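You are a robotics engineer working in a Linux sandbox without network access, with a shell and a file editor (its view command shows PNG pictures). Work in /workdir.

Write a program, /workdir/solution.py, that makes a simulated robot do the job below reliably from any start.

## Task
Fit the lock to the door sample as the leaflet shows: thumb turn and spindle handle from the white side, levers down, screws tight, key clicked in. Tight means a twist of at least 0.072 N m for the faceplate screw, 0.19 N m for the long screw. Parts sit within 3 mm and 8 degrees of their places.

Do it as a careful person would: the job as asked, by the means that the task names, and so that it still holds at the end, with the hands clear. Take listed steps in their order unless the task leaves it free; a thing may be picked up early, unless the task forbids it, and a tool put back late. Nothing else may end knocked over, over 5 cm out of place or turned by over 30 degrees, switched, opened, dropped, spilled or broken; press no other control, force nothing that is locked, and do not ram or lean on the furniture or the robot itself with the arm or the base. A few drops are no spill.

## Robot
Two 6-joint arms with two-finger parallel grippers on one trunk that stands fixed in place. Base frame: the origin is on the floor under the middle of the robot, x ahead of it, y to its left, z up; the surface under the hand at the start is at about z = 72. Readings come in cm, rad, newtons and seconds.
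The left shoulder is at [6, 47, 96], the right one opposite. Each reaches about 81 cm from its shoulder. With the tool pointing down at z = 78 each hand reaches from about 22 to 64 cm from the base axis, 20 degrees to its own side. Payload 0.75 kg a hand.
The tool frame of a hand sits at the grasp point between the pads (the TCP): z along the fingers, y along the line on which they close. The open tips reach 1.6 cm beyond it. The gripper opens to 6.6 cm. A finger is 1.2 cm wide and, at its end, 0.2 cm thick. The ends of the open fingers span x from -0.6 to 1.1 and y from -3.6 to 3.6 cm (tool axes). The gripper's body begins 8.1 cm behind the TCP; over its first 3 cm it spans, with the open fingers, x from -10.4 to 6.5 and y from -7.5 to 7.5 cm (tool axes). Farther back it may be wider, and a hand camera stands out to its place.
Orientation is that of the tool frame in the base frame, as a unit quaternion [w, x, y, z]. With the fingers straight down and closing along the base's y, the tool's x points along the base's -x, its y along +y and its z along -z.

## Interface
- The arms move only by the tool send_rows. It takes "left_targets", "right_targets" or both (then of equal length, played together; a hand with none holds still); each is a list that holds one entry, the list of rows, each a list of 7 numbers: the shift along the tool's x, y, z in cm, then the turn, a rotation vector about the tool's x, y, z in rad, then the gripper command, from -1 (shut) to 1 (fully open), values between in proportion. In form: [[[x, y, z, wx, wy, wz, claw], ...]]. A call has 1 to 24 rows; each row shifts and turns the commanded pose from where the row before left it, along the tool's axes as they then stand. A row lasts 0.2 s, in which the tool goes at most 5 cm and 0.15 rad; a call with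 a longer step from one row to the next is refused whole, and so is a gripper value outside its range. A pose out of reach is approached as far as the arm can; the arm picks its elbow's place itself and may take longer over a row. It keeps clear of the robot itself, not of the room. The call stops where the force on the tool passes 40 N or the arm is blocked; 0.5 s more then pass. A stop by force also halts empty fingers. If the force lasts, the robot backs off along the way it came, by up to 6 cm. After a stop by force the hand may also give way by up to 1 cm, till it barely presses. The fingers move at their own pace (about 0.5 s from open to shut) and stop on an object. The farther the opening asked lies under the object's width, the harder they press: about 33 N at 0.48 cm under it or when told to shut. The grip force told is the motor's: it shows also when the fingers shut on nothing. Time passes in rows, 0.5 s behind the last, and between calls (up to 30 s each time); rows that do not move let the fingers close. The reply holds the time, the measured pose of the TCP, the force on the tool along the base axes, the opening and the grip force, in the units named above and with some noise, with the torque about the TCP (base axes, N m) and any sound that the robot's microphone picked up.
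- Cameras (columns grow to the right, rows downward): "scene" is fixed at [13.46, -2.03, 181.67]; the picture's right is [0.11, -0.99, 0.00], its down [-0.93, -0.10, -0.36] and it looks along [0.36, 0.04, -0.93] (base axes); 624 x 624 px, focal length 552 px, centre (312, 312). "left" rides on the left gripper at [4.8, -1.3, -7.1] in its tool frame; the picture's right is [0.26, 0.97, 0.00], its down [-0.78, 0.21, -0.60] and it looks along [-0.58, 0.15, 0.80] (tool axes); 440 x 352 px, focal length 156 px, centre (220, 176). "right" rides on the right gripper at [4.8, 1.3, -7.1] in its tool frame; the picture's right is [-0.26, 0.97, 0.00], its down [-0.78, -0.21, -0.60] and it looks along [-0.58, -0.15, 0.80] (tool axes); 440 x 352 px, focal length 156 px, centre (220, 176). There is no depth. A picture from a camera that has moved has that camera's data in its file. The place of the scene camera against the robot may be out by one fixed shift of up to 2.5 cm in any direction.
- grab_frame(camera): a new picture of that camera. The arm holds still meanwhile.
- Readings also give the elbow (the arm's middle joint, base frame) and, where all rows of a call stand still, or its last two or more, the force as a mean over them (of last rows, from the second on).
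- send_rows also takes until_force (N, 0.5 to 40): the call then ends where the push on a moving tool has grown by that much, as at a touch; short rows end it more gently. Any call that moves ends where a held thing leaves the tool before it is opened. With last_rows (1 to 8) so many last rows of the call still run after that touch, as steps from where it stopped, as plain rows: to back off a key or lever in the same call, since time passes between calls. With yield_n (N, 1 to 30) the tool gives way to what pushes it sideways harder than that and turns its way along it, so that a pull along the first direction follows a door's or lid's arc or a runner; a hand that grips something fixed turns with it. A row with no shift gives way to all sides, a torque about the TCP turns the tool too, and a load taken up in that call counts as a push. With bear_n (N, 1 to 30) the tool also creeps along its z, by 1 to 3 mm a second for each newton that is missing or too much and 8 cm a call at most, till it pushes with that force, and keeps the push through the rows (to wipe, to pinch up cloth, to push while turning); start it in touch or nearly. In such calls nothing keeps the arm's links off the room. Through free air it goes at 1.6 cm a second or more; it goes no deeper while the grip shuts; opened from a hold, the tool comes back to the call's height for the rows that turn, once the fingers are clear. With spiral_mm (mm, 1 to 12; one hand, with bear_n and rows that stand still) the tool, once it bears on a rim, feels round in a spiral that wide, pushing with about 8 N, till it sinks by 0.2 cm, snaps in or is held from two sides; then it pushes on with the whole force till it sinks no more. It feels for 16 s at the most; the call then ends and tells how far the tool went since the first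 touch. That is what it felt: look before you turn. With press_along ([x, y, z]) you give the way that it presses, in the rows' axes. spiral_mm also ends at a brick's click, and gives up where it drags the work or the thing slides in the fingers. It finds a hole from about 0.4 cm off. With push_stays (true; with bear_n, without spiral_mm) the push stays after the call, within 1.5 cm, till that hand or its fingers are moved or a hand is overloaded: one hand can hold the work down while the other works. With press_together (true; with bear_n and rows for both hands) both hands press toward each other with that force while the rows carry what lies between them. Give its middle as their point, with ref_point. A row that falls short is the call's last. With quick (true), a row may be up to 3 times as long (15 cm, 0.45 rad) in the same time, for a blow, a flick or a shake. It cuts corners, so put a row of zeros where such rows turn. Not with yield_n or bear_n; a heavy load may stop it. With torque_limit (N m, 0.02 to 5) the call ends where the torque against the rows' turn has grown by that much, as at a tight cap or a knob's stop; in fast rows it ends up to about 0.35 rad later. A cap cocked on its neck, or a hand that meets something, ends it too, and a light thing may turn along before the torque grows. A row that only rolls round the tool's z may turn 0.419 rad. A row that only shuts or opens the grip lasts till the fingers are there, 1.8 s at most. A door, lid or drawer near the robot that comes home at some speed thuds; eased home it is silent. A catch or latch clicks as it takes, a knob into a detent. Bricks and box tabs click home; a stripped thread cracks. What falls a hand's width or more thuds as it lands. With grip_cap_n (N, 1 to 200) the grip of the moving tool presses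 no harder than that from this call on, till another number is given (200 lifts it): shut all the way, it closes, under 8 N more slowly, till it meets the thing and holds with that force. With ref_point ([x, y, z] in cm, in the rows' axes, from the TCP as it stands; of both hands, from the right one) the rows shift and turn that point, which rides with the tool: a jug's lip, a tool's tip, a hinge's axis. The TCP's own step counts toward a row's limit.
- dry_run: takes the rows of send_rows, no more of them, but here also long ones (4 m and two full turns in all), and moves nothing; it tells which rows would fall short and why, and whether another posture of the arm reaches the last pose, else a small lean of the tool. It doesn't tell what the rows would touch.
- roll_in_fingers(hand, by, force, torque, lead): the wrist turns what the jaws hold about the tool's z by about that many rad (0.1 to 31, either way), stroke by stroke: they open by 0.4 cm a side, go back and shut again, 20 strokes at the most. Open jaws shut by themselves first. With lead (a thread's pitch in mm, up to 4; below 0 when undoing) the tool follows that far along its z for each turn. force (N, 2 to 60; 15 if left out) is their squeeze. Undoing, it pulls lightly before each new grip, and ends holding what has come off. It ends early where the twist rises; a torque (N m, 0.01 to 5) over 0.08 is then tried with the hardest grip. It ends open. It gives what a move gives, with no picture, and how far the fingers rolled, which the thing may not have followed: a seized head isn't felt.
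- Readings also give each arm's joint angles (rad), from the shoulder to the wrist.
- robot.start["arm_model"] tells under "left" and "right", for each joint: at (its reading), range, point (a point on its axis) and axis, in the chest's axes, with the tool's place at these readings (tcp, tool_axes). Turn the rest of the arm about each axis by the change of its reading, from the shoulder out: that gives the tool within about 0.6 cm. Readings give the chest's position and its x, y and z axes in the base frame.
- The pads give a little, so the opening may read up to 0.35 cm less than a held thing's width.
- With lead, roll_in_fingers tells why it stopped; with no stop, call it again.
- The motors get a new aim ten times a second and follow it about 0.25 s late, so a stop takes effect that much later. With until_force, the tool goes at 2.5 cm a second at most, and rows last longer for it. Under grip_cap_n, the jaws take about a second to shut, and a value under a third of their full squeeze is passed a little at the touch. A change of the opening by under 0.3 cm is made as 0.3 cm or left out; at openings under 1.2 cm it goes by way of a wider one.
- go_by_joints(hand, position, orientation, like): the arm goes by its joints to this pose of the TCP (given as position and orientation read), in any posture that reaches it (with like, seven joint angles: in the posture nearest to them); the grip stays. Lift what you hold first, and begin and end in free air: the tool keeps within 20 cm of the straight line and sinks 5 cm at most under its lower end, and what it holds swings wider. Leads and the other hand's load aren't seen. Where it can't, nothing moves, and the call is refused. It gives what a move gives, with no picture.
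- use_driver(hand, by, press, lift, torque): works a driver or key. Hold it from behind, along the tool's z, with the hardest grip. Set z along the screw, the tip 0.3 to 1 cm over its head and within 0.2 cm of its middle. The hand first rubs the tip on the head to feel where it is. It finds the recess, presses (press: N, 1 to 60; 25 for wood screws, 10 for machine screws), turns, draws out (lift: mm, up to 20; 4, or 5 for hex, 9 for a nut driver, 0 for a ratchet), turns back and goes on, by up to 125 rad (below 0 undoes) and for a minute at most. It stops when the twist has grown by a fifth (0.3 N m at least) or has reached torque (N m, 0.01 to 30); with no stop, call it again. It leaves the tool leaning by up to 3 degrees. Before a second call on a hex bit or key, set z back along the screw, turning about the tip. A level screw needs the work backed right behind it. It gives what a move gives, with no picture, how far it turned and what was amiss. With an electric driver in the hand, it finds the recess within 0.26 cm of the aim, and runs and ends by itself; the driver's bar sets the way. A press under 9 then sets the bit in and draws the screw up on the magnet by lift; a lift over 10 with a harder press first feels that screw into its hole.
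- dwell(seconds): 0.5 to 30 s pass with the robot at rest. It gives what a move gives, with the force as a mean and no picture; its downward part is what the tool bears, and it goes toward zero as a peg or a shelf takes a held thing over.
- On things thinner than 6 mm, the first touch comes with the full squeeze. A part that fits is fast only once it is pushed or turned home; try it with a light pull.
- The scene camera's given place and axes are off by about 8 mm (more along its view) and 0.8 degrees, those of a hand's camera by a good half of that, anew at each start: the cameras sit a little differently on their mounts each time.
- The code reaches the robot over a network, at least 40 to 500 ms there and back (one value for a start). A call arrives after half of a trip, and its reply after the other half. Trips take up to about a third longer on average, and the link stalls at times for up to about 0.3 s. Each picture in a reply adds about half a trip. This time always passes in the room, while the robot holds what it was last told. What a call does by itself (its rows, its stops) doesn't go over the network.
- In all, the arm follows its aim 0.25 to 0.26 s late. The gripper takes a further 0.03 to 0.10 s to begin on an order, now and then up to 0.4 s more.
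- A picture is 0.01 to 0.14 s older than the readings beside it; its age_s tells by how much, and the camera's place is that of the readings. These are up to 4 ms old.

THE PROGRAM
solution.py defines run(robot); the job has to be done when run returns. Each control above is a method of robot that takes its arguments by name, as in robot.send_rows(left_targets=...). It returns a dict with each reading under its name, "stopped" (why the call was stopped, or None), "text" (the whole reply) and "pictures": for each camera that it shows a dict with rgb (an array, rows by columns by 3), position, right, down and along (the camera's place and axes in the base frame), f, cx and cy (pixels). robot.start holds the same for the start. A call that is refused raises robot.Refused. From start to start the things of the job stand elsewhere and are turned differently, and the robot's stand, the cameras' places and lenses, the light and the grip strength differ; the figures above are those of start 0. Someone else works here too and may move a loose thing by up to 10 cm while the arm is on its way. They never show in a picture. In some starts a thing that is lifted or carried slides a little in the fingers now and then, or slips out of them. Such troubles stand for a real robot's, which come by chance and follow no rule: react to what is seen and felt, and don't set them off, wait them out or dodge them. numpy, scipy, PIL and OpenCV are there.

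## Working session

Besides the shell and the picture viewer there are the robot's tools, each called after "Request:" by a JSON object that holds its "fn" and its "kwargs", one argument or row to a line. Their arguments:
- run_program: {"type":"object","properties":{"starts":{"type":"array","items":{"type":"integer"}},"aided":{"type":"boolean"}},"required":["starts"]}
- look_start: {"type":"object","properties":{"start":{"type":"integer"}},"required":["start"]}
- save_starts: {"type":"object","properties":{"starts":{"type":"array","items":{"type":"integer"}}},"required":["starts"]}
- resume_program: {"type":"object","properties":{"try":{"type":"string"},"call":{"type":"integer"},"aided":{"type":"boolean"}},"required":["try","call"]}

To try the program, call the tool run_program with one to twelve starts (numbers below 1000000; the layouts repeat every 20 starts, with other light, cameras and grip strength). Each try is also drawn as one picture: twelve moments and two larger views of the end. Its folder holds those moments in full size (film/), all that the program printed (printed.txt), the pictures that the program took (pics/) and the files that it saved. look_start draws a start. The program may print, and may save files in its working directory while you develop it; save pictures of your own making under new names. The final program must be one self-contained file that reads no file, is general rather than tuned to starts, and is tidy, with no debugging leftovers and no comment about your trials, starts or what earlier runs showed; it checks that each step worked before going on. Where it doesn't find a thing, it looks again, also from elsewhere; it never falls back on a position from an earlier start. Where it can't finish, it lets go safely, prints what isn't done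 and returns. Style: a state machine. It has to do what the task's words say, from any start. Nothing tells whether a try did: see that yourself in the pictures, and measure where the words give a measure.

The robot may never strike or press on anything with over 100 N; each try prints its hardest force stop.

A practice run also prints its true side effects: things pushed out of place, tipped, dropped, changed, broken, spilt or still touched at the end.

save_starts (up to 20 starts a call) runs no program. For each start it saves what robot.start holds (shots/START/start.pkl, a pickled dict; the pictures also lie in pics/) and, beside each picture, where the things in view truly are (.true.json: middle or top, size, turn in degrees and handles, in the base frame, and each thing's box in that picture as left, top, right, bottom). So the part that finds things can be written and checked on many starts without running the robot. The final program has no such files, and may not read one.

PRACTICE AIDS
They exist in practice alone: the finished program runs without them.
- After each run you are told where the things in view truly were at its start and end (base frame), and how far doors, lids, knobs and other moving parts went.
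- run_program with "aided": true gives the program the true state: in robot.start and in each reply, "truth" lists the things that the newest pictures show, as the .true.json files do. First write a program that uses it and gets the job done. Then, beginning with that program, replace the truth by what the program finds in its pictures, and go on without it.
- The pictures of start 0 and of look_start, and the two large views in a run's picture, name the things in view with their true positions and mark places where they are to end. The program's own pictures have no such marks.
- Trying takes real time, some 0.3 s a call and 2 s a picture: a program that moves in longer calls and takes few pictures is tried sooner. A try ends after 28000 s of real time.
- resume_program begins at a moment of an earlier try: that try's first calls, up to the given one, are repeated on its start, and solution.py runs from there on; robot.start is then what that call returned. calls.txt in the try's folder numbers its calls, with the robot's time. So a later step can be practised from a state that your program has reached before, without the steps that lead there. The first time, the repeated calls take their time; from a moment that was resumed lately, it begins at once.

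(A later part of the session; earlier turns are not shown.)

```bash
cd /workdir && cat src/30_models.py src/40_vision.py
```

```text
# ----------------------------------------------------------------------------
# The things of the job.
# ----------------------------------------------------------------------------

DOOR_TOP, PLATE_FACE, HOLE_HEIGHT = 18.5, 2.92, 13.5
PILOT_X, LONG_SCREW_X, SPINDLE_X, CYLINDER_X = 10.1, -5.2, 3.5, -3.5
NECK, LEVER, TUBE, SPINDLE = 4.65, 10.85, 0.95, 7.6
FINGERTIP = np.array([0.35, 0, 1.1])


def door_shape(lock_in=False):
    """Origin under the middle of the base; y to the white side, x to the spindle's end."""
    s, floor = Shape(), DOOR_TOP - 0.3
    s.block((-14.5, -8.5, 0), (14.5, 8.5, 1.9), DARK, 0.5, without=[-Z])
    s.block((-13.52, -1.97, 1.9), (13.52, 1.97, floor), without=[Z])
    if not lock_in:
        s.outline([(-11.62, -1.2, DOOR_TOP), (11.62, -1.2, DOOR_TOP),
                   (11.62, 1.2, DOOR_TOP), (-11.62, 1.2, DOOR_TOP)], Z, ANY, 0.5)
        s.outline([(-7.66, -0.8, floor), (7.66, -0.8, floor), (7.66, 0.8, floor), (-7.66, 0.8, floor)], Z, DARK)
    for side in (-1, 1):
        face = side * PLATE_FACE
        s.edge((-13.52, side * 1.97, DOOR_TOP), (13.52, side * 1.97, DOOR_TOP), Z, side * Y)
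        s.edge((side * 13.52, -1.97, DOOR_TOP), (side * 13.52, 1.97, DOOR_TOP), Z, side * X)
        s.box((-13.52, side * 1.2, floor), (13.52, side * 1.97, DOOR_TOP))
        s.box((side * 11.62, -1.97, floor), (side * 13.52, 1.97, DOOR_TOP))
        s.box((-8.5, side * 1.97, 11.5), (7.5, face, 15.5))
        s.outline([(-8.5, face, 11.5), (7.5, face, 11.5), (7.5, face, 15.5), (-8.5, face, 15.5)], side * Y)
        s.ring((SPINDLE_X, face, HOLE_HEIGHT), side * Y, 0.7, DARK, 2)
        s.ring((CYLINDER_X, face, HOLE_HEIGHT), side * Y, 0.93, DARK, 2, arc=2.4)
        s.outline([(-4.2, face, 12.91), (-6.08, face, 12.91), (-6.08, face, 14.09), (-4.2, face, 14.09)],
                  side * Y, DARK, 2, closed=False)
        if not lock_in:
            s.ring((side * PILOT_X, 0, floor), Z, 0.25, DARK, 2)
    return s


def lock_shape():
    """Origin in the middle of the faceplate's top; x to the latch."""
    s = Shape()
    s.box((-11.5, -1.11, -0.3), (11.5, 1.11, 0))
    s.outline([(-11.5, -1.11, 0), (11.5, -1.11, 0), (11.5, 1.11, 0), (-11.5, 1.11, 0)], Z)
    s.ring((LONG_SCREW_X, 0, 0), Z, 0.28, DARK, 2)
    s.block((-2.15, -0.4, 0), (1.38, 0.4, 1.97), WARM, 2)
    s.border((4.3, -0.28, 1), (7.25, -0.28, 1), Z, -Y, WARM)
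    s.border((4.3, 0.28, 0), (7.25, 0.28, 0), Z, Y, WARM)
    s.box((4.3, -0.28, 0), (7.25, 0, 0.8))
    for side, x in ((-1, 4.3), (1, 7.25)):
        s.ring((side * PILOT_X, 0, 0), Z, 0.3, ANY, 2)
        s.border((x, 0.28, 0), (x, -0.28, 1), unit(Y + Z), side * X, WARM)
    s.block((-7.5, -0.65, -7.4), (7.5, 0.65, -0.3), without=[Z])
    return s


def cylinder_shape():
    """Origin on the barrel's axis beside the screw hole; y to the thumb turn, x away from the tail."""
    s = Shape()
    s.STEP = 0.12
    s.rod((0, -2.75, 0), (0, 3.0, 0), 0.79, WARM)
    s.ring((0, -3.1, 0), -Y, 0.76, WARM, rim=True, arc=2.5)
    s.block((-2.47, -2.75, -0.48), (-0.6, 3.0, 0.48), WARM, without=[X])
    s.box((-2.4, -3.1, -0.4), (0.6, 0, 0.4))
    s.ring((-1.73, 0, 0.48), Z, 0.35, DARK, 2)
    s.border((-0.65, -2.75, 0.5), (-0.65, 3.0, 0.5), unit(Z - 0.5 * X), X, ANY, 0.7)
    s.rod((0, 3.0, 0), (0, 3.7, 0), 1.24, GREY, 0.5)
    s.ring((0, 3.0, 0), -Y, 1.24, GREY, 0.5, rim=True)
    s.ring((0, 3.7, 0), Y, 1.24, GREY, 0.5, rim=True)
    s.block((-1.5, 3.72, -0.47), (1.5, 5.88, 0.47), GREY, 0.7, rounding=0.2)
    return s


def key_shape():
    """Origin at the shoulder; y along the blade, z across its flat."""
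    s = Shape()
    s.STEP = 0.1
    s.block((-1.25, -2.9, -0.37), (1.25, -0.27, 0.37), RED, rounding=0.2)
    s.box((-0.44, -0.27, -0.11), (0.44, 2.6, 0.11))
    for z in (-0.11, 0.11):
        s.outline([(-0.44, 0.1, z), (-0.44, 2.6, z), (0.44, 2.6, z), (0.44, 0.1, z)], np.sign(z) * Z, GREY, 1.5, False)
    return s


def driver_shape():
    """Origin at the bit's tip; z up the body, x away from the end of the bar that stands out."""
    s = Shape()
    s.block((-2.1, -2.1, 11), (2.1, 2.1, 22), WARM, rounding=0.45)
    s.rod((0, 0, 8.6), (0, 0, 11), 1.3, DARK)
    s.ring((0, 0, 8.6), -Z, 1.3, DARK, rim=True)
    s.rod((0, 0, 0.5), (0, 0, 8.6), 0.3)
    for y in (-2.13, 2.13):
        s.outline([(-1.4, y, 11.5), (1.4, y, 11.5), (1.4, y, 19), (-1.4, y, 19)], np.sign(y) * Y, DARK)
    s.block((-3.3, -0.39, 9.8), (-1.3, 0.39, 10.6), RED, without=[X])
    return s


def screw_shape(length):
    """Origin on top of the head; z up."""
    s = Shape()
    s.STEP, s.length = 0.1, length
    s.ring((0, 0, 0), Z, 0.43, GREY, 3)
    s.rod((0, 0, -0.35), (0, 0, 0), 0.43)
    s.rod((0, 0, 0.05 - length), (0, 0, -0.35), 0.23, GREY, 2)
    s.ring((0, 0, -length), -Z, 0.21, GREY, 1, rim=True)
    return s


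def handle_shape(spindle):
    """Origin at the neck's free end; y along the neck to the bend, the lever along -z."""
    s = Shape()
    s.rod((0, 0, 0), (0, NECK - 1.5, 0), 0.8, GREY)
    s.rod((0, NECK, -1.5), (0, NECK, -LEVER), 0.8, GREY)
    s.ring((0, 0, 0), -Y, TUBE, GREY, 2, rim=True)
    s.ring((0, NECK, -LEVER), -Z, TUBE, GREY, 2, rim=True)
    s.box((-0.7, NECK - 1.5, -1.5), (0.7, NECK + 0.6, 0.6))
    if spindle:
        s.block((-0.35, -SPINDLE, -0.35), (0.35, 0, 0.35), GREY, without=[Y])
    return s


def block_shape(low, high, weight=0.3):
    s = Shape()
    s.block(low, high, ANY, weight, without=[-Z])
    return s


def rest_shape(plate, pedestal):
    """A plate on the bench with a pedestal 2 cm high; each is given by two corners."""
    s = block_shape((*plate[0], 0), (*plate[1], 0.5))
    s.box((*pedestal[0], 0.5), (*pedestal[1], 2))
    return s


def finger_shape(opening):
    """The edges of the fingers that their own camera sees, in the tool's frame."""
    s = Shape()
    s.STEP = 0.1
    for side in (-1, 1):
        def inner(x, z):
            return np.array([x, side * (opening / 2 + 0.105 * (1.6 - z)), z])

        face = unit([0, -side, -0.105])
        s.border(inner(-0.1, 1.62), inner(0.81, 1.62), face, Z, DARK, 2)
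        s.border(inner(-0.1, 1.62), inner(-2.56, -5), face, -X, DARK)
        s.border(inner(1.07, -4.27), inner(1.97, -5.22), face, -X, DARK)
        s.border(inner(0.8, -5.51), inner(1.7, -5.51), face, Z, DARK)
        s.border(inner(0.92, -3.5), inner(1.07, -4.27), face, -X, DARK)
        s.border((0.81, side * (opening / 2 + 0.39), 1.62), (1.59, side * (opening / 2 + 1.91), -2.08), X, side * Y, DARK)
        for x in (-1.2, 0.02, 1.23):
            s.ring(inner(x, -6.14), face, 0.1, DARK, 0.5)
    return s


def finger_hull(opening, side):
    corners = np.array([(0.8, 0, 1.6), (-0.2, 0, 1.6), (0.8, 0.35, 1.6), (2.9, 0.7, -5), (2.9, 2.3, -5), (-2.6, 0.7, -5),
                        (2.5, 0.7, -6.5), (2.5, 2.3, -6.5), (-3, 0.7, -6.9), (-3, 2.3, -6.9)])
    return (corners + Y * opening / 2) * [1, side, 1]


def hand_balls(opening):
    """Balls (x, y, z, radius) that fill out the gripper, in the tool's frame."""
    finger = [((0.15, 0.6), 0.27, 1.35, 0.32), ((-0.1, 0.62), 0.55, 0.45, 0.47), ((-0.35, 0.7), 0.85, -0.7, 0.62),
              ((-0.75, 0.85), 1.2, -2.2, 0.82), ((-1.3, 0, 1.3), 1.4, -4, 0.95), ((-1.7, 1.5), 1.7, -6.2, 1.4)]
    balls = [(x, side * (opening / 2 + y), z, r) for xs, y, z, r in finger for x in xs for side in (-1, 1)]
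    balls += [(x, y, -9.7, 1.9) for x in (-2.2, 0, 2.2) for y in (-6, -3, 0, 3, 6)]
    balls += [(5, y, -8.3, 1.8) for y in (-1.2, 1.2)] + [(-8.2, y, -10.3, 2.6) for y in (-1.2, 1.2)]
    return np.array(balls + [(-4, 0, -13, 2.5), (0, 0, -14, 3.5), (0, 0, -19, 4)])


# ----------------------------------------------------------------------------
# Vision: fitting shapes to the edges of a picture.
# ----------------------------------------------------------------------------

class Picture:
    """A picture, the pose of its camera, and the part of it that the fingers leave free."""
    TURNS = 16

    def __init__(self, data, camera):
        self.rgb = np.asarray(data["rgb"], np.float32)
        self.camera = camera
        self.f, self.centre = data["f"], np.array([data["cx"], data["cy"]]) - 0.5
        self.free = np.ones(self.rgb.shape[:2], bool)
        red, green, blue = np.moveaxis(self.rgb, 2, 0)
        light = (red + green + blue) / 3
        self.gain = 130 / (cv2.GaussianBlur(light, (0, 0), 5) + 40)
        self.channels = cv2.GaussianBlur(np.dstack([light, 1.2 * (red - blue), 1.2 * (red - green)]), (0, 0), 0.6)
        smooth = cv2.GaussianBlur(self.channels, (0, 0), 0.7)
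        self.slopes = [cv2.Sobel(smooth, cv2.CV_32F, dx, 1 - dx, scale=0.125) * self.gain[..., None] for dx in (1, 0)]
        self.maps = {}

    @property
    def eye(self):
        return self.camera[:3, 3]

    def project(self, points):
        local = (points - self.eye) @ self.camera[:3, :3]
        depth = np.maximum(local[..., 2], 0.3)
        return self.centre + self.f * local[..., :2] / depth[..., None], depth

    def ray(self, pixel):
        return self.camera[:3, :3] @ np.r_[(np.asarray(pixel) - self.centre) / self.f, 1.0]

    def shows(self, pixels, border=3):
        height, width = self.free.shape
        u, v = np.round(pixels[..., 0]).astype(int), np.round(pixels[..., 1]).astype(int)
        inside = (u >= border) & (u < width - border) & (v >= border) & (v < height - border)
        return inside & self.free[np.clip(v, 0, height - 1), np.clip(u, 0, width - 1)]

    def cover(self, points, margin):
        """Marks the hull of the points as hidden."""
        blind = np.zeros(self.free.shape, np.uint8)
        cv2.fillConvexPoly(blind, cv2.convexHull(self.project(points)[0].astype(np.int32)), 1)
        self.free &= cv2.dilate(blind, np.ones((2 * margin + 1,) * 2, np.uint8)) == 0

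    @staticmethod
    def strength(slope, cue):
        """How much a slope across an edge looks like the expected one, from 0 to 1."""
        size = np.sqrt((slope ** 2).sum(-1))
        signed = np.maximum(1.2 * (slope * CUES[cue]).sum(-1), 0.3 * size)
        return np.where(cue == ANY, size, signed)

    def edge_maps(self, cue, sector, spreads):
        """For one kind and direction of edge: how near such an edge is, at several spreads."""
        if (cue, sector) not in self.maps:
            c, s = np.cos(2 * np.pi * sector / self.TURNS), np.sin(2 * np.pi * sector / self.TURNS)
            across = self.slopes[0] * np.float32(c) + self.slopes[1] * np.float32(s)
            along = self.slopes[1] * np.float32(c) - self.slopes[0] * np.float32(s)
            value = self.strength(across, cue) - np.sqrt((along ** 2).sum(-1)) - 1
            value = np.maximum(value, 0).astype(np.float32)
            peak = cv2.dilate(value, np.ones((3, 3), np.uint8))
            value = value / (peak + 5) * value / (peak + 1e-3)
            value[~self.free] = 0.25
            layers = []
            for spread in spreads:
                wide = cv2.dilate(value, np.ones((2 * (spread // 2) + 1,) * 2, np.uint8))
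                layers.append((255 * cv2.blur(wide, (spread | 1,) * 2)).astype(np.uint8))
            self.maps[cue, sector] = np.array(layers)
        return self.maps[cue, sector]


class Sighting:
    """The edge points that a picture should show of a shape at a pose."""

    def __init__(self, picture, shape, where, solids=()):
        self.picture, self.origin = picture, where[:3, 3]
        rotation = where[:3, :3]
        rows, keep = shape.edges_from(place(inverse(where), picture.eye))
        points = place(where, rows[:, :3])
        pixels, depth = picture.project(points)
        keep &= (depth > 1.5) & picture.shows(pixels)
        keep[keep] = ~hidden(picture.eye, points[keep], shape.solids_at(where) + list(solids))
        self.index = np.flatnonzero(keep)
        rows, self.points, self.pixels = rows[keep], points[keep], pixels[keep]
        ahead = (np.eye(3)[:2] * picture.f - (self.pixels - picture.centre)[..., None] * Z) / depth[keep, None, None]
        ahead = ahead @ picture.camera[:3, :3].T
        self.flow = np.concatenate([ahead, np.cross((self.points - self.origin)[:, None], ahead)], 2)
        tangent = np.einsum("nij,nj->ni", ahead, rows[:, 3:6] @ rotation.T)
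        outward = np.einsum("nij,nj->ni", ahead, rows[:, 6:9] @ rotation.T)
        self.normals = unit(tangent[:, ::-1] * [1, -1])
        self.normals[(self.normals * outward).sum(1) < 0] *= -1
        self.cues = rows[:, 9].astype(int)
        self.weights = rows[:, 10] * np.minimum(np.linalg.norm(tangent, axis=1) * rows[:, 11] / 3, 1.5)
        self.across = np.einsum("ni,nij->nj", self.normals, self.flow)

    def search(self, covariance, rng, count=3):
        """The steps within the covariance that best lay the points on edges, best first."""
        spreads = (15, 9, 5, 3, 1)
        share = np.cumsum(self.weights) / self.weights.sum()
        chosen = np.searchsorted(share, (np.arange(200) + 0.5) / 200)
        angles = np.arctan2(self.normals[chosen, 1], self.normals[chosen, 0])
        sectors = np.round(angles / (2 * np.pi) * Picture.TURNS).astype(int) % Picture.TURNS
        sectors = np.where(self.cues[chosen] == ANY, sectors % (Picture.TURNS // 2), sectors)
        kinds, kind = np.unique(self.cues[chosen] * Picture.TURNS + sectors, return_inverse=True)
        maps = np.array([self.picture.edge_maps(*divmod(k, Picture.TURNS), spreads) for k in kinds])
        flow, across = self.flow[chosen].reshape(-1, 6), self.across[chosen]
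        prior, metric = np.linalg.inv(covariance), across.T @ across / len(across)
        limit = np.array(maps.shape[:1:-1]) - 1
        steps = np.vstack([np.zeros(6), rng.normal(size=(5000, 6)) @ np.linalg.cholesky(covariance).T * 1.2])
        reach = np.sqrt(np.trace(metric @ covariance))
        for level, spread in enumerate(spreads):
            if spread > 2 * reach + 3:
                continue
            for _ in range(2):
                pixels = self.pixels[chosen] + (steps @ flow.T).reshape(len(steps), -1, 2)
                u, v = np.moveaxis(np.clip(pixels + 0.5, 0, limit).astype(np.int32), 2, 0)
                score = maps[kind, level, v, u].mean(1) / 255 - 0.002 * ((steps @ prior) * steps).sum(1)
                best = self.distinct(steps[np.argsort(-score)[:600]], metric, 0.3 * spread, 100)
                scatter = np.linalg.cholesky(np.linalg.inv(prior * 4 + metric * 6 / (0.5 * spread + 0.5) ** 2))
                steps = np.vstack([best, np.repeat(best, 2000 // len(best), 0)])
                steps[len(best):] += rng.normal(size=(len(steps) - len(best), 6)) @ scatter.T
        return self.distinct(best, metric, 1.5, count)

    @staticmethod
    def distinct(steps, metric, apart, count):
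        """The first steps that differ from each other by so many pixels."""
        inner = steps @ metric @ steps.T
        near = np.diag(inner)[:, None] + np.diag(inner) - 2 * inner < apart ** 2
        left, taken = np.ones(len(steps), bool), []
        while left.any() and len(taken) < count:
            taken.append(left.argmax())
            left &= ~near[taken[-1]]
        return steps[taken]

    def measure(self, reach):
        """For each point: how far off the nearest fitting edge is, in pixels, and how clear."""
        offsets = np.arange(-reach - 1, reach + 1.01, 0.5)
        line = self.pixels[:, None] + offsets[:, None] * self.normals[:, None]
        side = (self.normals[:, ::-1] * [1, -1])[:, None]
        profile = sum(cv2.remap(self.picture.channels, (line + k * side).astype(np.float32), None, cv2.INTER_CUBIC,
                                borderMode=cv2.BORDER_REPLICATE) for k in (-1, 0, 1)) / 3
        u, v = np.round(self.pixels).astype(int).T
        slope = (profile[:, 2:] - profile[:, :-2]) * self.picture.gain[v, u, None, None]
        value = Picture.strength(slope, self.cues[:, None])
        before, here, after = value[:, :-2], value[:, 1:-1], value[:, 2:]
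        offsets = offsets[2:-2]
        merit = np.where((here > before) & (here >= after), here, 0) * np.exp(-0.5 * (offsets / (0.6 * reach)) ** 2)
        rows, best = np.arange(len(value)), merit.argmax(1)
        before, here, after = before[rows, best], here[rows, best], after[rows, best]
        offset = offsets[best] + np.clip(0.25 * (after - before) / (2 * here - before - after + 1e-6), -0.3, 0.3)
        clarity = np.where(merit[rows, best] > 0, here ** 2 / (here ** 2 + 36), 0)
        return offset, clarity


class Fit:
    """A shape's pose in a picture, what the picture tells of it, and the share of its edges found."""

    def __init__(self, where, information=None, support=0.0, extent=0.0):
        self.pose, self.support, self.extent = where, support, extent
        self.information = np.zeros((6, 6)) if information is None else information
        self.covariance = None


def refine(picture, shape, start, guess, covariance, solids):
    """Draws the shape from a start pose onto the nearest edges; guess and covariance are the prior."""
    prior, where, result = np.linalg.inv(covariance), start, Fit(start)
    for reach in (4, 3, 2, 2):
        sighting = Sighting(picture, shape, where, solids)
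        if sighting.weights.sum() < 3:
            return Fit(guess)
        offset, clarity = sighting.measure(reach)
        step, back = np.zeros(6), difference(guess, where)
        for scale in (0.5, 0.35, 0.25, 0.25):
            agreement = 1 / (1 + ((offset - sighting.across @ step) / (scale * reach)) ** 2)
            weighted = sighting.across.T * (sighting.weights * clarity * agreement)
            information = weighted @ sighting.across
            step = np.linalg.solve(information + prior, weighted @ offset + prior @ back)
        where = nudged(where, step)
        found = clarity * np.exp(-0.5 * ((offset - sighting.across @ step) / 0.8) ** 2)
        result = Fit(where, information, np.average(found, weights=sighting.weights), sighting.weights.sum())
    result.covariance = np.linalg.inv(result.information + prior)
    return result


def fit_shape(picture, shape, guess, covariance, solids=()):
    """The pose near the guess at which the shape fits the picture best."""
    rng, prior = np.random.default_rng(0), np.linalg.inv(covariance)

    def merit(fit):
        step = difference(fit.pose, guess)
        return fit.support - 0.003 * step @ prior @ step

    best = refine(picture, shape, guess, guess, covariance, solids)
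    for narrowing in (1.0, 0.1):
        start = guess if narrowing == 1 else best.pose
        sighting = Sighting(picture, shape, start, solids)
        if sighting.weights.sum() < 3:
            break
        fits = [refine(picture, shape, nudged(start, step), guess, covariance, solids)
                for step in sighting.search(covariance * narrowing, rng)]
        best = max(fits + [best], key=merit)
        if np.abs(sighting.across @ difference(best.pose, start)).max() < 6:
            break
    return best
```

```bash
cd /workdir && cat src/50_scene.py src/55_kinematics.py
```

```text
# ----------------------------------------------------------------------------
# The scene: a tree of frames whose errors one Kalman filter keeps track of.
# ----------------------------------------------------------------------------

def both(rotation):
    return np.kron(np.eye(2), rotation)


class Frame:
    """A pose relative to a parent frame; its error is a step in the parent's axes."""

    def __init__(self, scene, parent, local, covariance):
        self.scene, self.parent, self.local = scene, parent, local
        self.slot = scene.enrol(self, covariance)

    @property
    def pose(self):
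        return self.local if self.parent is None else self.parent.pose @ self.local

    def inherited(self, parent):
        """The parent's axes, and how the errors of the scene move this frame by way of that parent."""
        if parent is None:
            return np.eye(3), np.zeros((6, len(self.scene.covariance)))
        above = parent.pose
        return above[:3, :3], carry(self.pose[:3, 3] - above[:3, 3]) @ parent.effect()

    def own_effect(self):
        return np.eye(6)

    def effect(self, against=None):
        """How the errors of the scene move this frame, in base axes; or move it against another."""
        rotation, result = self.inherited(self.parent)
        result[:, self.slot] += both(rotation) @ self.own_effect()
        return result if against is None else result - self.inherited(against)[1]

    def spread(self, against=None):
        effect = self.effect(against)
        return effect @ self.scene.covariance @ effect.T

    def correct(self, step):
        self.local = nudged(self.local, step)

    def loosen(self, covariance):
        """Adds doubt, given in the frame's own axes."""
        turned = both(self.local[:3, :3])
        self.scene.covariance[self.slot, self.slot] += turned @ covariance @ turned.T

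    def reset(self, parent, local, covariance):
        """Forgets all that was known of the frame."""
        self.parent, self.local = parent, local
        self.scene.covariance[self.slot] = self.scene.covariance[:, self.slot] = 0
        self.loosen(covariance)

    def hand_to(self, parent):
        """From now on the frame moves with another parent."""
        rotation, inherited = self.inherited(parent)
        change = np.eye(len(self.scene.covariance))
        change[self.slot] = both(rotation.T) @ (self.effect() - inherited)
        self.scene.covariance = change @ self.scene.covariance @ change.T
        self.local, self.parent = self.pose if parent is None else inverse(parent.pose) @ self.pose, parent


class Thing(Frame):
    """A frame with a shape. Its play is how it may shift unnoticed, as a covariance in its own axes."""

    def __init__(self, scene, name, shape):
        super().__init__(scene, None, np.eye(4), doubt(0, 0))
        self.name, self.shape, self.known, self.play = name, shape, False, None

    def outline(self, count=24):
        points = self.shape.balls(self.pose)[:, :3]
        return points[::max(1, len(points) // count)]

    def solids(self):
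        return self.shape.solids_at(self.pose) if self.known else []


class Scene:
    def __init__(self):
        self.frames, self.arms, self.covariance = [], [], np.zeros((0, 0))

    def enrol(self, frame, covariance):
        slot = slice(len(self.covariance), len(self.covariance) + 6)
        self.covariance = np.pad(self.covariance, (0, 6))
        self.covariance[slot, slot] = covariance
        self.frames.append(frame)
        return slot

    def solids(self, without=()):
        return [solid for frame in self.frames if isinstance(frame, Thing) and frame not in without
                for solid in frame.solids()]

    def update(self, effect, prior, step, posterior):
        """Takes in that the errors' effect, which had the prior, is now this step with the posterior."""
        gain = self.covariance @ effect.T @ np.linalg.inv(prior)
        self.covariance -= gain @ (prior - posterior) @ gain.T
        self.covariance = (self.covariance + self.covariance.T) / 2
        for frame in self.frames:
            frame.correct(gain[frame.slot] @ step)

    def tie(self, frame, against, where, covariance):
        """Takes in that a frame lies at a pose, as seen from another, within a covariance in base axes."""
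        effect = frame.effect(against)
        spread = effect @ self.covariance @ effect.T
        self.update(effect, spread + covariance, difference(where, frame.pose), np.zeros((6, 6)))

    def fit(self, picture, arm, thing, extra=0.0):
        """Fits a thing to a picture of an arm's camera, near to where it is believed to be."""
        picture.camera = arm.camera.pose
        spread = thing.spread(arm.camera) + doubt(0.015, 0.08) + extra
        solids = self.solids(without=[thing]) + arm.other.solids()
        return fit_shape(picture, thing.shape, thing.pose, spread, solids), spread

    def sight(self, picture, arm, thing, least=0.5):
        """Learns from a picture where a thing is, also if it has shifted; tells whether the picture showed it."""
        fit, spread = self.fit(picture, arm, thing)
        if thing.play is not None and thing.parent in (None, arm.tool):
            turned = both(thing.pose[:3, :3])
            shift, wider = self.fit(picture, arm, thing, turned @ thing.play @ turned.T)
            if shift.support > max(fit.support + 0.07, least):
                thing.loosen(thing.play)
                fit, spread = shift, wider
        seen = fit.support >= least and fit.extent >= 8
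        if seen:
            self.update(thing.effect(arm.camera), spread, difference(fit.pose, thing.pose), fit.covariance)
            picture.camera = arm.camera.pose
        return seen


# ----------------------------------------------------------------------------
# Kinematics of one arm, for whole arrays of postures at once.
# ----------------------------------------------------------------------------

UPPER_ARM, FOREARM, HAND = np.array([6.0, 0.0, 30.0]), 30.0, 19.98
TOOL_AXES = np.array([[0, 0, 1.0], [0, 1, 0], [-1, 0, 0]])
LOWEST = np.array([-2.9, -1.6, 0.36, -2.95, -1.74, -2.95])
HIGHEST = np.array([2.9, 1.15, 2.75, 2.95, 1.9, 2.95])


def spin(axis, angles):
    """Rotations about one of the three axes."""
    result = np.zeros(np.shape(angles) + (3, 3))
    i, j = (axis + 1) % 3, (axis + 2) % 3
    result[..., axis, axis] = 1
    result[..., i, i] = result[..., j, j] = np.cos(angles)
    result[..., j, i] = np.sin(angles)
    result[..., i, j] = -result[..., j, i]
    return result


def chain(sense, joints):
    """Tool pose against the shoulder, and each joint's axis and pivot. The left arm's sense is -1."""
    waist, shoulder, elbow, roll, pitch, twist = np.moveaxis(np.asarray(joints, float), -1, 0)
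    base = spin(2, sense * waist)
    upper = base @ spin(1, shoulder)
    fore = upper @ spin(1, elbow - np.pi / 2) @ spin(0, sense * roll)
    hand = fore @ spin(1, pitch) @ spin(0, sense * twist)
    bend = upper @ UPPER_ARM
    wrist = bend + FOREARM * fore[..., 0]
    tool = np.zeros(base.shape[:-2] + (4, 4))
    tool[..., :3, :3], tool[..., :3, 3], tool[..., 3, 3] = hand @ TOOL_AXES, wrist + HAND * hand[..., 0], 1
    pivots = np.stack([0 * bend, 0 * bend, bend, wrist, wrist, wrist], -2)
    return tool, np.stack([sense * base[..., 2], base[..., 1], base[..., 1],
                           sense * fore[..., 0], fore[..., 1], sense * hand[..., 0]], -2), pivots


def jacobian(sense, joints):
    tool, directions, pivots = chain(sense, joints)
    return np.vstack([np.cross(directions, tool[:3, 3] - pivots).T, directions.T])


def postures(sense, tool):
    """The two sets of joint angles, wrist bent either way, for tool poses; NaN where out of reach."""
    x, y, z = np.moveaxis(tool[..., :3, 3] - HAND * tool[..., :3, 2], -1, 0)
    upper, lean = np.linalg.norm(UPPER_ARM), np.arctan2(UPPER_ARM[0], UPPER_ARM[2])
    cosine = (x * x + y * y + z * z - upper ** 2 - FOREARM ** 2) / (2 * upper * FOREARM)
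    bend = np.arccos(np.where(np.abs(cosine) <= 1, cosine, np.nan))
    rise = np.arctan2(z, np.hypot(x, y)) + np.arctan2(FOREARM * np.sin(bend), upper + FOREARM * np.cos(bend))
    waist, shoulder, elbow = np.arctan2(y, x), np.pi / 2 - lean - rise, bend + lean
    wrist = np.swapaxes(spin(2, waist) @ spin(1, shoulder + elbow - np.pi / 2), -1, -2) @ tool[..., :3, :3] @ TOOL_AXES.T
    return np.array([np.stack([sense * waist, shoulder, elbow,
                               sense * np.arctan2(way * wrist[..., 1, 0], -way * wrist[..., 2, 0]),
                               way * np.arccos(np.clip(wrist[..., 0, 0], -1, 1)),
                               sense * np.arctan2(way * wrist[..., 0, 1], way * wrist[..., 0, 2])], -1)
                     for way in (1, -1)])


def leeway(joints):
    """How far the joints are from their nearest limit; below zero beyond it or out of reach."""
    return np.nan_to_num(np.minimum(joints - LOWEST, HIGHEST - joints).min(-1), nan=-1.0)


def ease(joints):
    """A merit for postures that are far from the limits, the straight wrist and a twisted forearm."""
    return (8 * np.minimum(leeway(joints), 0.35) + 4 * np.minimum(np.abs(joints[..., 4]), 0.4)
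            - 0.15 * np.abs(joints[..., 3]) - 0.1 * np.abs(joints[..., 5]))


def gaps(centres, radii, solids):
    """The least gap between sets of balls and the solids."""
    if not solids:
        return np.full(centres.shape[:-2], np.inf)
    frames = np.array([solid[0] for solid in solids], np.float32)
    halves = np.array([solid[1] for solid in solids], np.float32)
    local = centres.astype(np.float32) @ np.concatenate(frames[:, :3, :3], 1)
    local = local.reshape(centres.shape[:-1] + (len(solids), 3)) - np.einsum("si,sij->sj", frames[:, :3, 3], frames[:, :3, :3])
    beyond = np.abs(local) - halves
    distance = np.sqrt((np.maximum(beyond, 0) ** 2).sum(-1)) + np.minimum(beyond.max(-1), 0)
    return (distance.min(-1) - radii).min(-1)
```

```bash
cd /workdir && cat src/58_arm.py
```

```text
# ----------------------------------------------------------------------------
# One arm: its calibration, its ways through free air and its closed-loop moves.
# ----------------------------------------------------------------------------

class Trouble(Exception):
    """A step did not go as planned."""


class Links(Frame):
    """The chain from shoulder to tool; its error is each joint's offset from its reading."""

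    def __init__(self, scene, base, sense):
        super().__init__(scene, base, np.eye(4), np.eye(6) * (1.8 * DEG) ** 2)
        self.sense, self.readings, self.offsets = sense, np.zeros(6), np.zeros(6)

    def own_effect(self):
        return jacobian(self.sense, self.readings + self.offsets)

    def correct(self, step):
        self.offsets = self.offsets + step
        self.local = chain(self.sense, self.readings + self.offsets)[0]


class Friction:
    """Learns by how much each joint's aim must lead it: sag + way * drag."""
    SCATTER = np.array([0.9, 1.5, 2.2, 3, 2.5, 4]) * 1e-3
    SAG_DOUBT, DRAG_DOUBT = np.array([1, 7, 6, 8, 6, 5]) * 1e-3, np.array([0.6, 2.5, 1.2, 1, 1, 1]) * 1e-3

    def __init__(self):
        self.sag = np.array([0, -13, -3, 0, 0, 0]) * 1e-3
        self.usual = np.array([2.3, 14.5, 7, 2.5, 3, 2]) * 1e-3
        self.drag, self.covariance = self.usual, np.zeros((6, 2, 2))
        self.forget(1.0)

    def forget(self, share):
        self.drag = self.drag + share * (self.usual - self.drag)
        self.covariance *= 1 - share
        self.covariance[:, 0, 0] += share * self.SAG_DOUBT ** 2
        self.covariance[:, 1, 1] += share * self.DRAG_DOUBT ** 2

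    def lead(self, ways):
        return self.sag + ways * self.drag

    def learn(self, lags, moved, ways):
        """A joint that moved shows its lead; one that stuck shows only that it needs more."""
        short = np.clip(1.5e-3 - moved * ways, 0, 2.5e-3)
        pattern = np.column_stack([np.ones(6), ways]) * (ways != 0)[:, None]
        cross = np.einsum("jab,jb->ja", self.covariance, pattern)
        sigma = np.sqrt((cross * pattern).sum(1) + self.SCATTER ** 2)
        excess = np.clip((ways * (lags - self.lead(ways)) - short) / sigma, -3, 3)
        beyond = np.sqrt(2 / np.pi) / erfcx(excess / np.sqrt(2))
        surprise, told = np.where(short > 0, [beyond, beyond * (beyond - excess)], [excess, np.ones(6)])
        gain = cross / sigma[:, None]
        self.sag = self.sag + gain[:, 0] * surprise * ways
        self.drag = np.clip(self.drag + gain[:, 1] * surprise * ways, 0.3 * self.usual, 1.6 * self.usual)
        self.covariance -= told[:, None, None] * gain[:, :, None] * gain[:, None]


class Arm:
    STIFFNESS = np.array([43, 265, 227, 30, 100, 10.0])    # N m / rad
    LEVERS = np.array([60, 55, 40, 14, 22, 10.0])          # about how far the hand goes per rad
    SLACK = doubt(0.07, 0.15, lever=(0, 0, 10))            # what the calibration cannot explain
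    SUBSETS = [np.flatnonzero(mask >> np.arange(6) & 1) for mask in range(64)]
    FIXTURES = [(pose((-1, 0, 41)), np.array([18.5, 70, 41.5]), False)]

    def __init__(self, robot, scene, name):
        self.robot, self.scene, self.name = robot, scene, name
        self.sense = -1 if name == "left" else 1
        self.shoulder = pose((6, -47 * self.sense, 96))
        self.base = Frame(scene, None, self.shoulder, doubt(0.4, 0.5))
        self.links = Links(scene, self.base, self.sense)
        self.tool = Frame(scene, self.links, np.eye(4), self.SLACK)
        self.friction, self.claw, self.load = Friction(), 1.0, None
        self.read(robot.start)
        self.command, self.aim, self.target = self.measured, self.joints, self.joints
        self.ways = np.zeros(6)
        data = robot.start["pictures"][name]
        view = pose(data["position"], axes(data["along"], data["right"]))
        self.camera = Frame(scene, self.tool, inverse(self.measured) @ view, doubt(0.4, 0.4))
        self.lens = data
        scene.arms.append(self)

    @property
    def other(self):
        return next(arm for arm in self.scene.arms if arm is not self)

    @property
    def joints(self):
        return self.links.readings

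    # Readings

    def read(self, reply):
        w, x, y, z = reply[self.name + "_orientation"]
        self.measured = pose(reply[self.name + "_position"], Rotation.from_quat([x, y, z, w]).as_matrix())
        self.opening = reply[self.name + "_grip_width"]
        self.force = np.array(reply.get(self.name + "_mean force", reply[self.name + "_contact_force"]))
        self.torque = np.array(reply[self.name + "_ft_torque"])
        joints = np.delete(reply[self.name + "_joint angles"], 2)
        trust = np.repeat([0.12, 0.7], 3)
        miss = trust * difference(self.measured, self.shoulder @ chain(self.sense, joints)[0])
        effect = trust[:, None] * jacobian(self.sense, joints)
        joints = joints + np.linalg.solve(effect.T @ effect + np.eye(6), effect.T @ miss)
        way = np.abs(joints - self.joints).sum()
        self.links.readings = joints
        self.links.correct(0)
        if way > 0.004:
            self.fade(np.exp(-way / 0.8))
            self.friction.forget(min(0.3 * way + way ** 2, 1.0))

    def fade(self, kept):
        """What was learnt of the slack holds only near the posture where it was seen."""
        slot, covariance = self.tool.slot, self.scene.covariance
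        covariance[slot] *= kept
        covariance[:, slot] *= kept
        covariance[slot, slot] += (1 - kept ** 2) * self.SLACK
        self.tool.local = between(np.eye(4), self.tool.local, kept)

    def call(self, method, **arguments):
        reply = method(**arguments)
        for arm in self.scene.arms:
            arm.read(reply)
        return reply

    def look(self):
        return self.masked(self.robot.grab_frame(camera=self.name)["pictures"][self.name])

    def masked(self, data):
        picture = Picture(data, self.camera.pose)
        for side in (-1, 1):
            picture.cover(place(self.tool.pose, finger_hull(self.opening, side)), 2)
        return picture

    # Postures

    def solve(self, tools):
        """Both sets of joint readings at which the tool truly has these poses."""
        return postures(self.sense, inverse(self.base.pose) @ tools @ inverse(self.tool.local)) - self.links.offsets

    def nearest(self, tool, joints):
        options = self.solve(tool)
        options[:, 3::2] = (options[:, 3::2] - joints[3::2] + np.pi) % (2 * np.pi) + joints[3::2] - np.pi
        return options[np.argmin(np.nan_to_num(np.abs(options - joints).sum(1)))]

    def balls(self, joints, opening=None, laden=True):
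        """Centres and radii of balls that fill out the arm and its load."""
        tool, _, pivots = chain(self.sense, joints + self.links.offsets)
        balls = hand_balls(self.opening if opening is None else opening)
        if laden and self.load is not None:
            balls = np.vstack([balls, self.load.shape.balls(self.load.local)])
        hand = balls[:, :3] @ np.swapaxes(tool[..., :3, :3], -1, -2) + tool[..., None, :3, 3]
        shares = np.linspace(0, 1, 6)[:, None]
        forearm = pivots[..., 2:3, :] * (1 - shares) + pivots[..., 3:4, :] * shares
        return place(self.base.pose, np.concatenate([hand, forearm], -2)), np.r_[balls[:, 3], np.full(6, 4.0)]

    def solids(self):
        centres, radii = self.balls(self.joints, laden=False)
        return [(pose(centre, self.tool.pose[:3, :3]), np.full(3, 0.75 * radius), False)
                for centre, radius in zip(centres, radii)]

    def clearance(self, joints, without=(), opening=None, laden=True, alone=False):
        """The least gap that the arm leaves in each posture to the bench, the things and the other arm."""
        centres, radii = self.balls(joints, opening, laden)
        gap = np.minimum(gaps(centres, radii, self.scene.solids([self.load, *without]) + self.FIXTURES),
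                         (centres[..., 2] - radii).min(-1) - BENCH)
        if alone:
            return gap
        others, their_radii = self.other.balls(self.other.joints, laden=False)
        apart = (cdist(centres.reshape(-1, 3), others) - their_radii).min(1).reshape(centres.shape[:-1])
        return np.minimum(gap, (apart - radii).min(-1) - 0.5)

    def route(self, goal, margin=2.5, tilt=180):
        """Postures that lead to a goal through free air, with the load tilted by no more than asked."""
        start, rng = self.joints, np.random.default_rng(0)
        ends = np.array([start, goal])
        allowed = np.minimum(self.clearance(ends) - 0.3, margin)
        if allowed[1] < -1:
            raise Trouble(f"something is in the {self.name} arm's way")
        up = chain(self.sense, start)[0][2, :3]

        def clear(joints):
            away = np.abs((joints[:, None] - ends) * self.LEVERS).sum(2)
            upright = chain(self.sense, joints)[0][:, 2, :3] @ up >= np.cos(tilt * DEG) - 1e-9
            return upright & (self.clearance(joints) > np.minimum((allowed + 0.08 * away).min(1), margin))

        def free(a, b):
            return clear(np.linspace(a, b, int(np.abs((b - a) * self.LEVERS).sum() / 2.5) + 3)).all()

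        if free(start, goal):
            return [goal]
        samples = start + np.clip(rng.uniform(-0.3, 1.3, (500, 1)), 0, 1) * (goal - start)
        samples += rng.uniform(0, 1, (500, 1)) * (rng.normal(size=(500, 6)) * [0.3, 0.3, 0.4, 0.4, 0.4, 0.4]
                                                  + [0, -0.6, 0.1, 0, 0.2, 0])
        samples = samples[leeway(samples) > 0]
        nodes = np.vstack([ends, samples[clear(samples)][:120]])
        lengths, checked = cdist(nodes * self.LEVERS, nodes * self.LEVERS) ** 1.2 + 8, set()
        for _ in range(600):
            distances, before = dijkstra(lengths, indices=0, return_predecessors=True)
            if np.isinf(distances[1]):
                break
            path = [1]
            while path[0]:
                path.insert(0, before[path[0]])
            for a, b in zip(path, path[1:]):
                if (a, b) not in checked and not free(nodes[a], nodes[b]):
                    lengths[a, b] = lengths[b, a] = 0
                    break
                checked.add((a, b))
            else:
                return list(nodes[path[1:]])
        raise Trouble(f"the {self.name} arm finds no free way")

    def vantage(self, points, direction, distance, margin=2.5):
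        """A posture from which the camera sees the points from about that direction and distance."""
        rng, count, middle = np.random.default_rng(0), 3000, np.mean(points, 0)
        picture = self.masked(self.lens)
        wander = np.linspace(0, 1, count)[:, None]
        views = unit(unit(direction) + 0.45 * wander * rng.normal(size=(count, 3)))
        ranges = distance * (1 + 0.5 * wander ** 2 * rng.uniform(size=(count, 1)))
        sides = unit(np.cross(views, rng.normal(size=(count, 3))))
        cameras = np.tile(np.eye(4), (count, 1, 1))
        aside = spin(1, rng.normal(size=count) * 0.2) @ spin(0, rng.uniform(-0.65, -0.2, count))
        cameras[:, :3, :3] = np.stack([sides, np.cross(views, sides), views], 2) @ aside
        cameras[:, :3, 3] = middle - views * ranges
        local = (points - cameras[:, None, :3, 3]) @ cameras[:, :3, :3]
        pixels = picture.centre + picture.f * local[..., :2] / np.maximum(local[..., 2:], 0.1)
        shown = np.mean([picture.shows(pixels + [0, shift], 15) for shift in (0, 15)], (0, 2))
        joints = self.solve(cameras @ inverse(self.camera.local))
        cost = (8 * (1 - shown) + 3 * np.linalg.norm(views - unit(direction), axis=1) + 2 * ranges[:, 0] / distance
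                + 0.008 * np.abs((joints - self.joints) * self.LEVERS).sum(-1) + 0.15 * np.abs(joints[..., 3]))
        cost[(leeway(joints) < 0.03) | (np.abs(joints[..., 4]) < 0.2)] = np.inf
        order = np.argsort(cost.ravel())[:min(np.isfinite(cost).sum(), 600)]
        order = order[self.clearance(joints.reshape(-1, 6)[order]) > margin][:25]
        if not len(order):
            raise Trouble(f"the {self.name} arm finds no place to look from")
        solids = self.other.solids()
        veiled = [hidden(cameras[i % count, :3, 3], points, solids).mean() for i in order]
        return joints.reshape(-1, 6)[order[np.argmin(cost.ravel()[order] + 8 * np.array(veiled))]]

    # Moves

    def rows_to(self, aims, pace):
        """Rows that lead the aim through these joint angles, easing off at both ends."""
        path, marks = np.array([self.aim, *aims]), [0.0]
        for start, end in zip(path, path[1:]):
            tools = chain(self.sense, np.linspace(start, end, 5))[0]
            motion = np.array([difference(b, a) for a, b in zip(tools, tools[1:])])
            marks.append(marks[-1] + max(4 * np.linalg.norm(motion[:, :3], axis=1).max(), 1e-3,
                                         4 * np.linalg.norm(motion[:, 3:], axis=1).max() / 0.03,
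                                         np.abs(end - start).max() / 0.035))
        stops = [0.0]
        while stops[-1] < marks[-1]:
            done, left = stops[-1], marks[-1] - stops[-1]
            stops.append(min(done + min(pace, 1 + 1.5 * done, 0.15 + 0.55 * left), marks[-1]))
        stops = sorted({*stops[1:], *np.array(marks[1:])[np.diff(marks) > 2 * pace]})
        aims = np.column_stack([np.interp(stops, marks, angles) for angles in path.T])
        rows = []
        for tool in self.shoulder @ chain(self.sense, aims)[0]:
            change = inverse(self.command) @ tool
            shift, twist = change[:3, 3].round(2), turn_vector(change[:3, :3]).round(4)
            self.command = self.command @ pose(shift, turn(twist))
            rows.append([*shift.tolist(), *twist.tolist(), self.claw])
        self.aim = path[-1]
        return rows

    def send(self, rows, **options):
        for first in range(0, len(rows), 24):
            reply = self.call(self.robot.send_rows, **{self.name + "_targets": [rows[first:first + 24]]}, **options)
            if reply["stopped"] or "out of reach" in reply["text"]:
                self.rest()
                raise Trouble(reply["stopped"] or f"the {self.name} arm fell short")
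        return reply

    def rest(self):
        """Sets the aim to where the arm is; so it is known again after a move that was cut short."""
        self.target, self.ways = self.joints, np.zeros(6)
        self.aim = self.joints + self.friction.sag + self.give(self.joints)
        self.command = self.shoulder @ chain(self.sense, self.aim)[0]
        x, y, z, w = Rotation.from_matrix(self.command[:3, :3]).as_quat().tolist()
        self.call(self.robot.go_by_joints, hand=self.name, position=self.command[:3, 3].tolist(),
                  orientation=[w, x, y, z], like=np.insert(self.aim, 2, 0).tolist())

    def give(self, joints, force=np.zeros(3)):
        """How far the soft joints yield when the tool bears its load and pushes with a force."""
        effect = jacobian(self.sense, joints)
        torques = force @ effect[:3]
        if self.load is not None:
            lever = chain(self.sense, joints)[0][:3, :3] @ place(self.load.local, self.load.centre)
            torques = torques + self.load.weight * (carry(lever) @ effect)[2]
        return torques / 100 / self.STIFFNESS

    def follow(self, targets, pace=4.0, force=np.zeros(3), free=True):
        """Leads the joints through these readings, the tool pushing with a force."""
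        before, aims = self.joints, []
        for target in targets:
            step = target - self.target
            self.ways = np.where(np.abs(step) > 0.004 * np.abs(step).max(), np.sign(step), self.ways)
            self.target = target
            aims.append(target + self.friction.lead(self.ways) + self.give(target, force))
        self.send(self.rows_to(aims, pace))
        if free:
            self.friction.learn(self.aim - self.joints - self.give(self.joints), self.joints - before, self.ways)

    def travel(self, goal, pace=4.0, **limits):
        self.follow(self.route(goal, **limits), pace)

    def track(self, tools):
        """The joint readings along tool poses, going on from the last target."""
        targets = [self.target]
        for tool in tools:
            targets.append(self.nearest(tool, targets[-1]))
            if leeway(targets[-1]) < -0.04:
                raise Trouble(f"the {self.name} arm cannot reach that far")
        return targets[1:]

    def line(self, goal, pace=1.5, free=True):
        """Moves the tool straight to a pose."""
        start, self.target = self.tool.pose, self.joints
        step = difference(goal, start)
        count = int(max(np.linalg.norm(step[:3]), 25 * np.linalg.norm(step[3:])) / pace) + 1
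        self.follow(self.track([between(start, goal, (i + 1) / count) for i in range(count)]), free=free)

    def settle(self, goal, tolerance, tries=10, free=True):
        """Brings the tool to a pose within a covariance, each time by the joints that spoil the least."""
        weight = np.linalg.cholesky(np.linalg.inv(tolerance)).T
        for _ in range(tries):
            miss = weight @ difference(goal, self.tool.pose)
            if np.linalg.norm(miss) < 1:
                return True
            effect = weight @ self.tool.effect()[:, self.links.slot]
            noise = ((effect * Friction.SCATTER) ** 2).sum(0)
            options = []
            for subset in self.SUBSETS[1:]:
                part, step = effect[:, subset], np.zeros(6)
                step[subset] = np.linalg.solve(part.T @ part + 200 * np.eye(len(subset)), part.T @ miss)
                options.append((((miss - effect @ step) ** 2).sum() + noise[subset].sum(), step))
            step = min(options, key=lambda option: option[0])[1]
            self.target, self.ways = self.joints, np.zeros(6)
            self.follow([self.joints + step], free=free)
        return np.linalg.norm(weight @ difference(goal, self.tool.pose)) < 1

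    def lean(self, goal, force, ahead=False):
        """Aims the tool at a pose and adds what it takes to push with a force there."""
        if not ahead:
            self.target = self.joints
        self.follow(self.track([goal]), force=force, free=False)

    def haul(self, goal, limit, stride=0.8, force=0.0):
        """Moves the tool straight to a pose against a load, by a force up to a limit; returns the way left."""
        way = unit(goal[:3, 3] - self.tool.pose[:3, 3])
        force = force * way
        for _ in range(70):
            left = way @ difference(goal, self.tool.pose)[:3]
            if left < 0.15 or force @ way > limit:
                break
            stop = shifted(goal, -way * max(left - stride, 0))
            self.lean(stop, force)
            miss = difference(stop, self.tool.pose)[:3]
            force = force + 1.5 * miss + 1.5 * way * np.clip(miss @ way / min(left, stride), -1, 1)
        return left

    def back_off(self, way=3.5):
        self.line(self.tool.pose @ pose(-way * Z))

    def relax(self):
        self.target, self.ways = self.joints, np.zeros(6)
        self.follow([self.joints], pace=1.5, free=False)

    def grip(self, opening, **options):
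        self.claw = float(np.clip(opening / 3.3 - 1, -1, 1))
        self.send([[0, 0, 0, 0, 0, 0, self.claw]] * 2, **options)
        return self.opening
```

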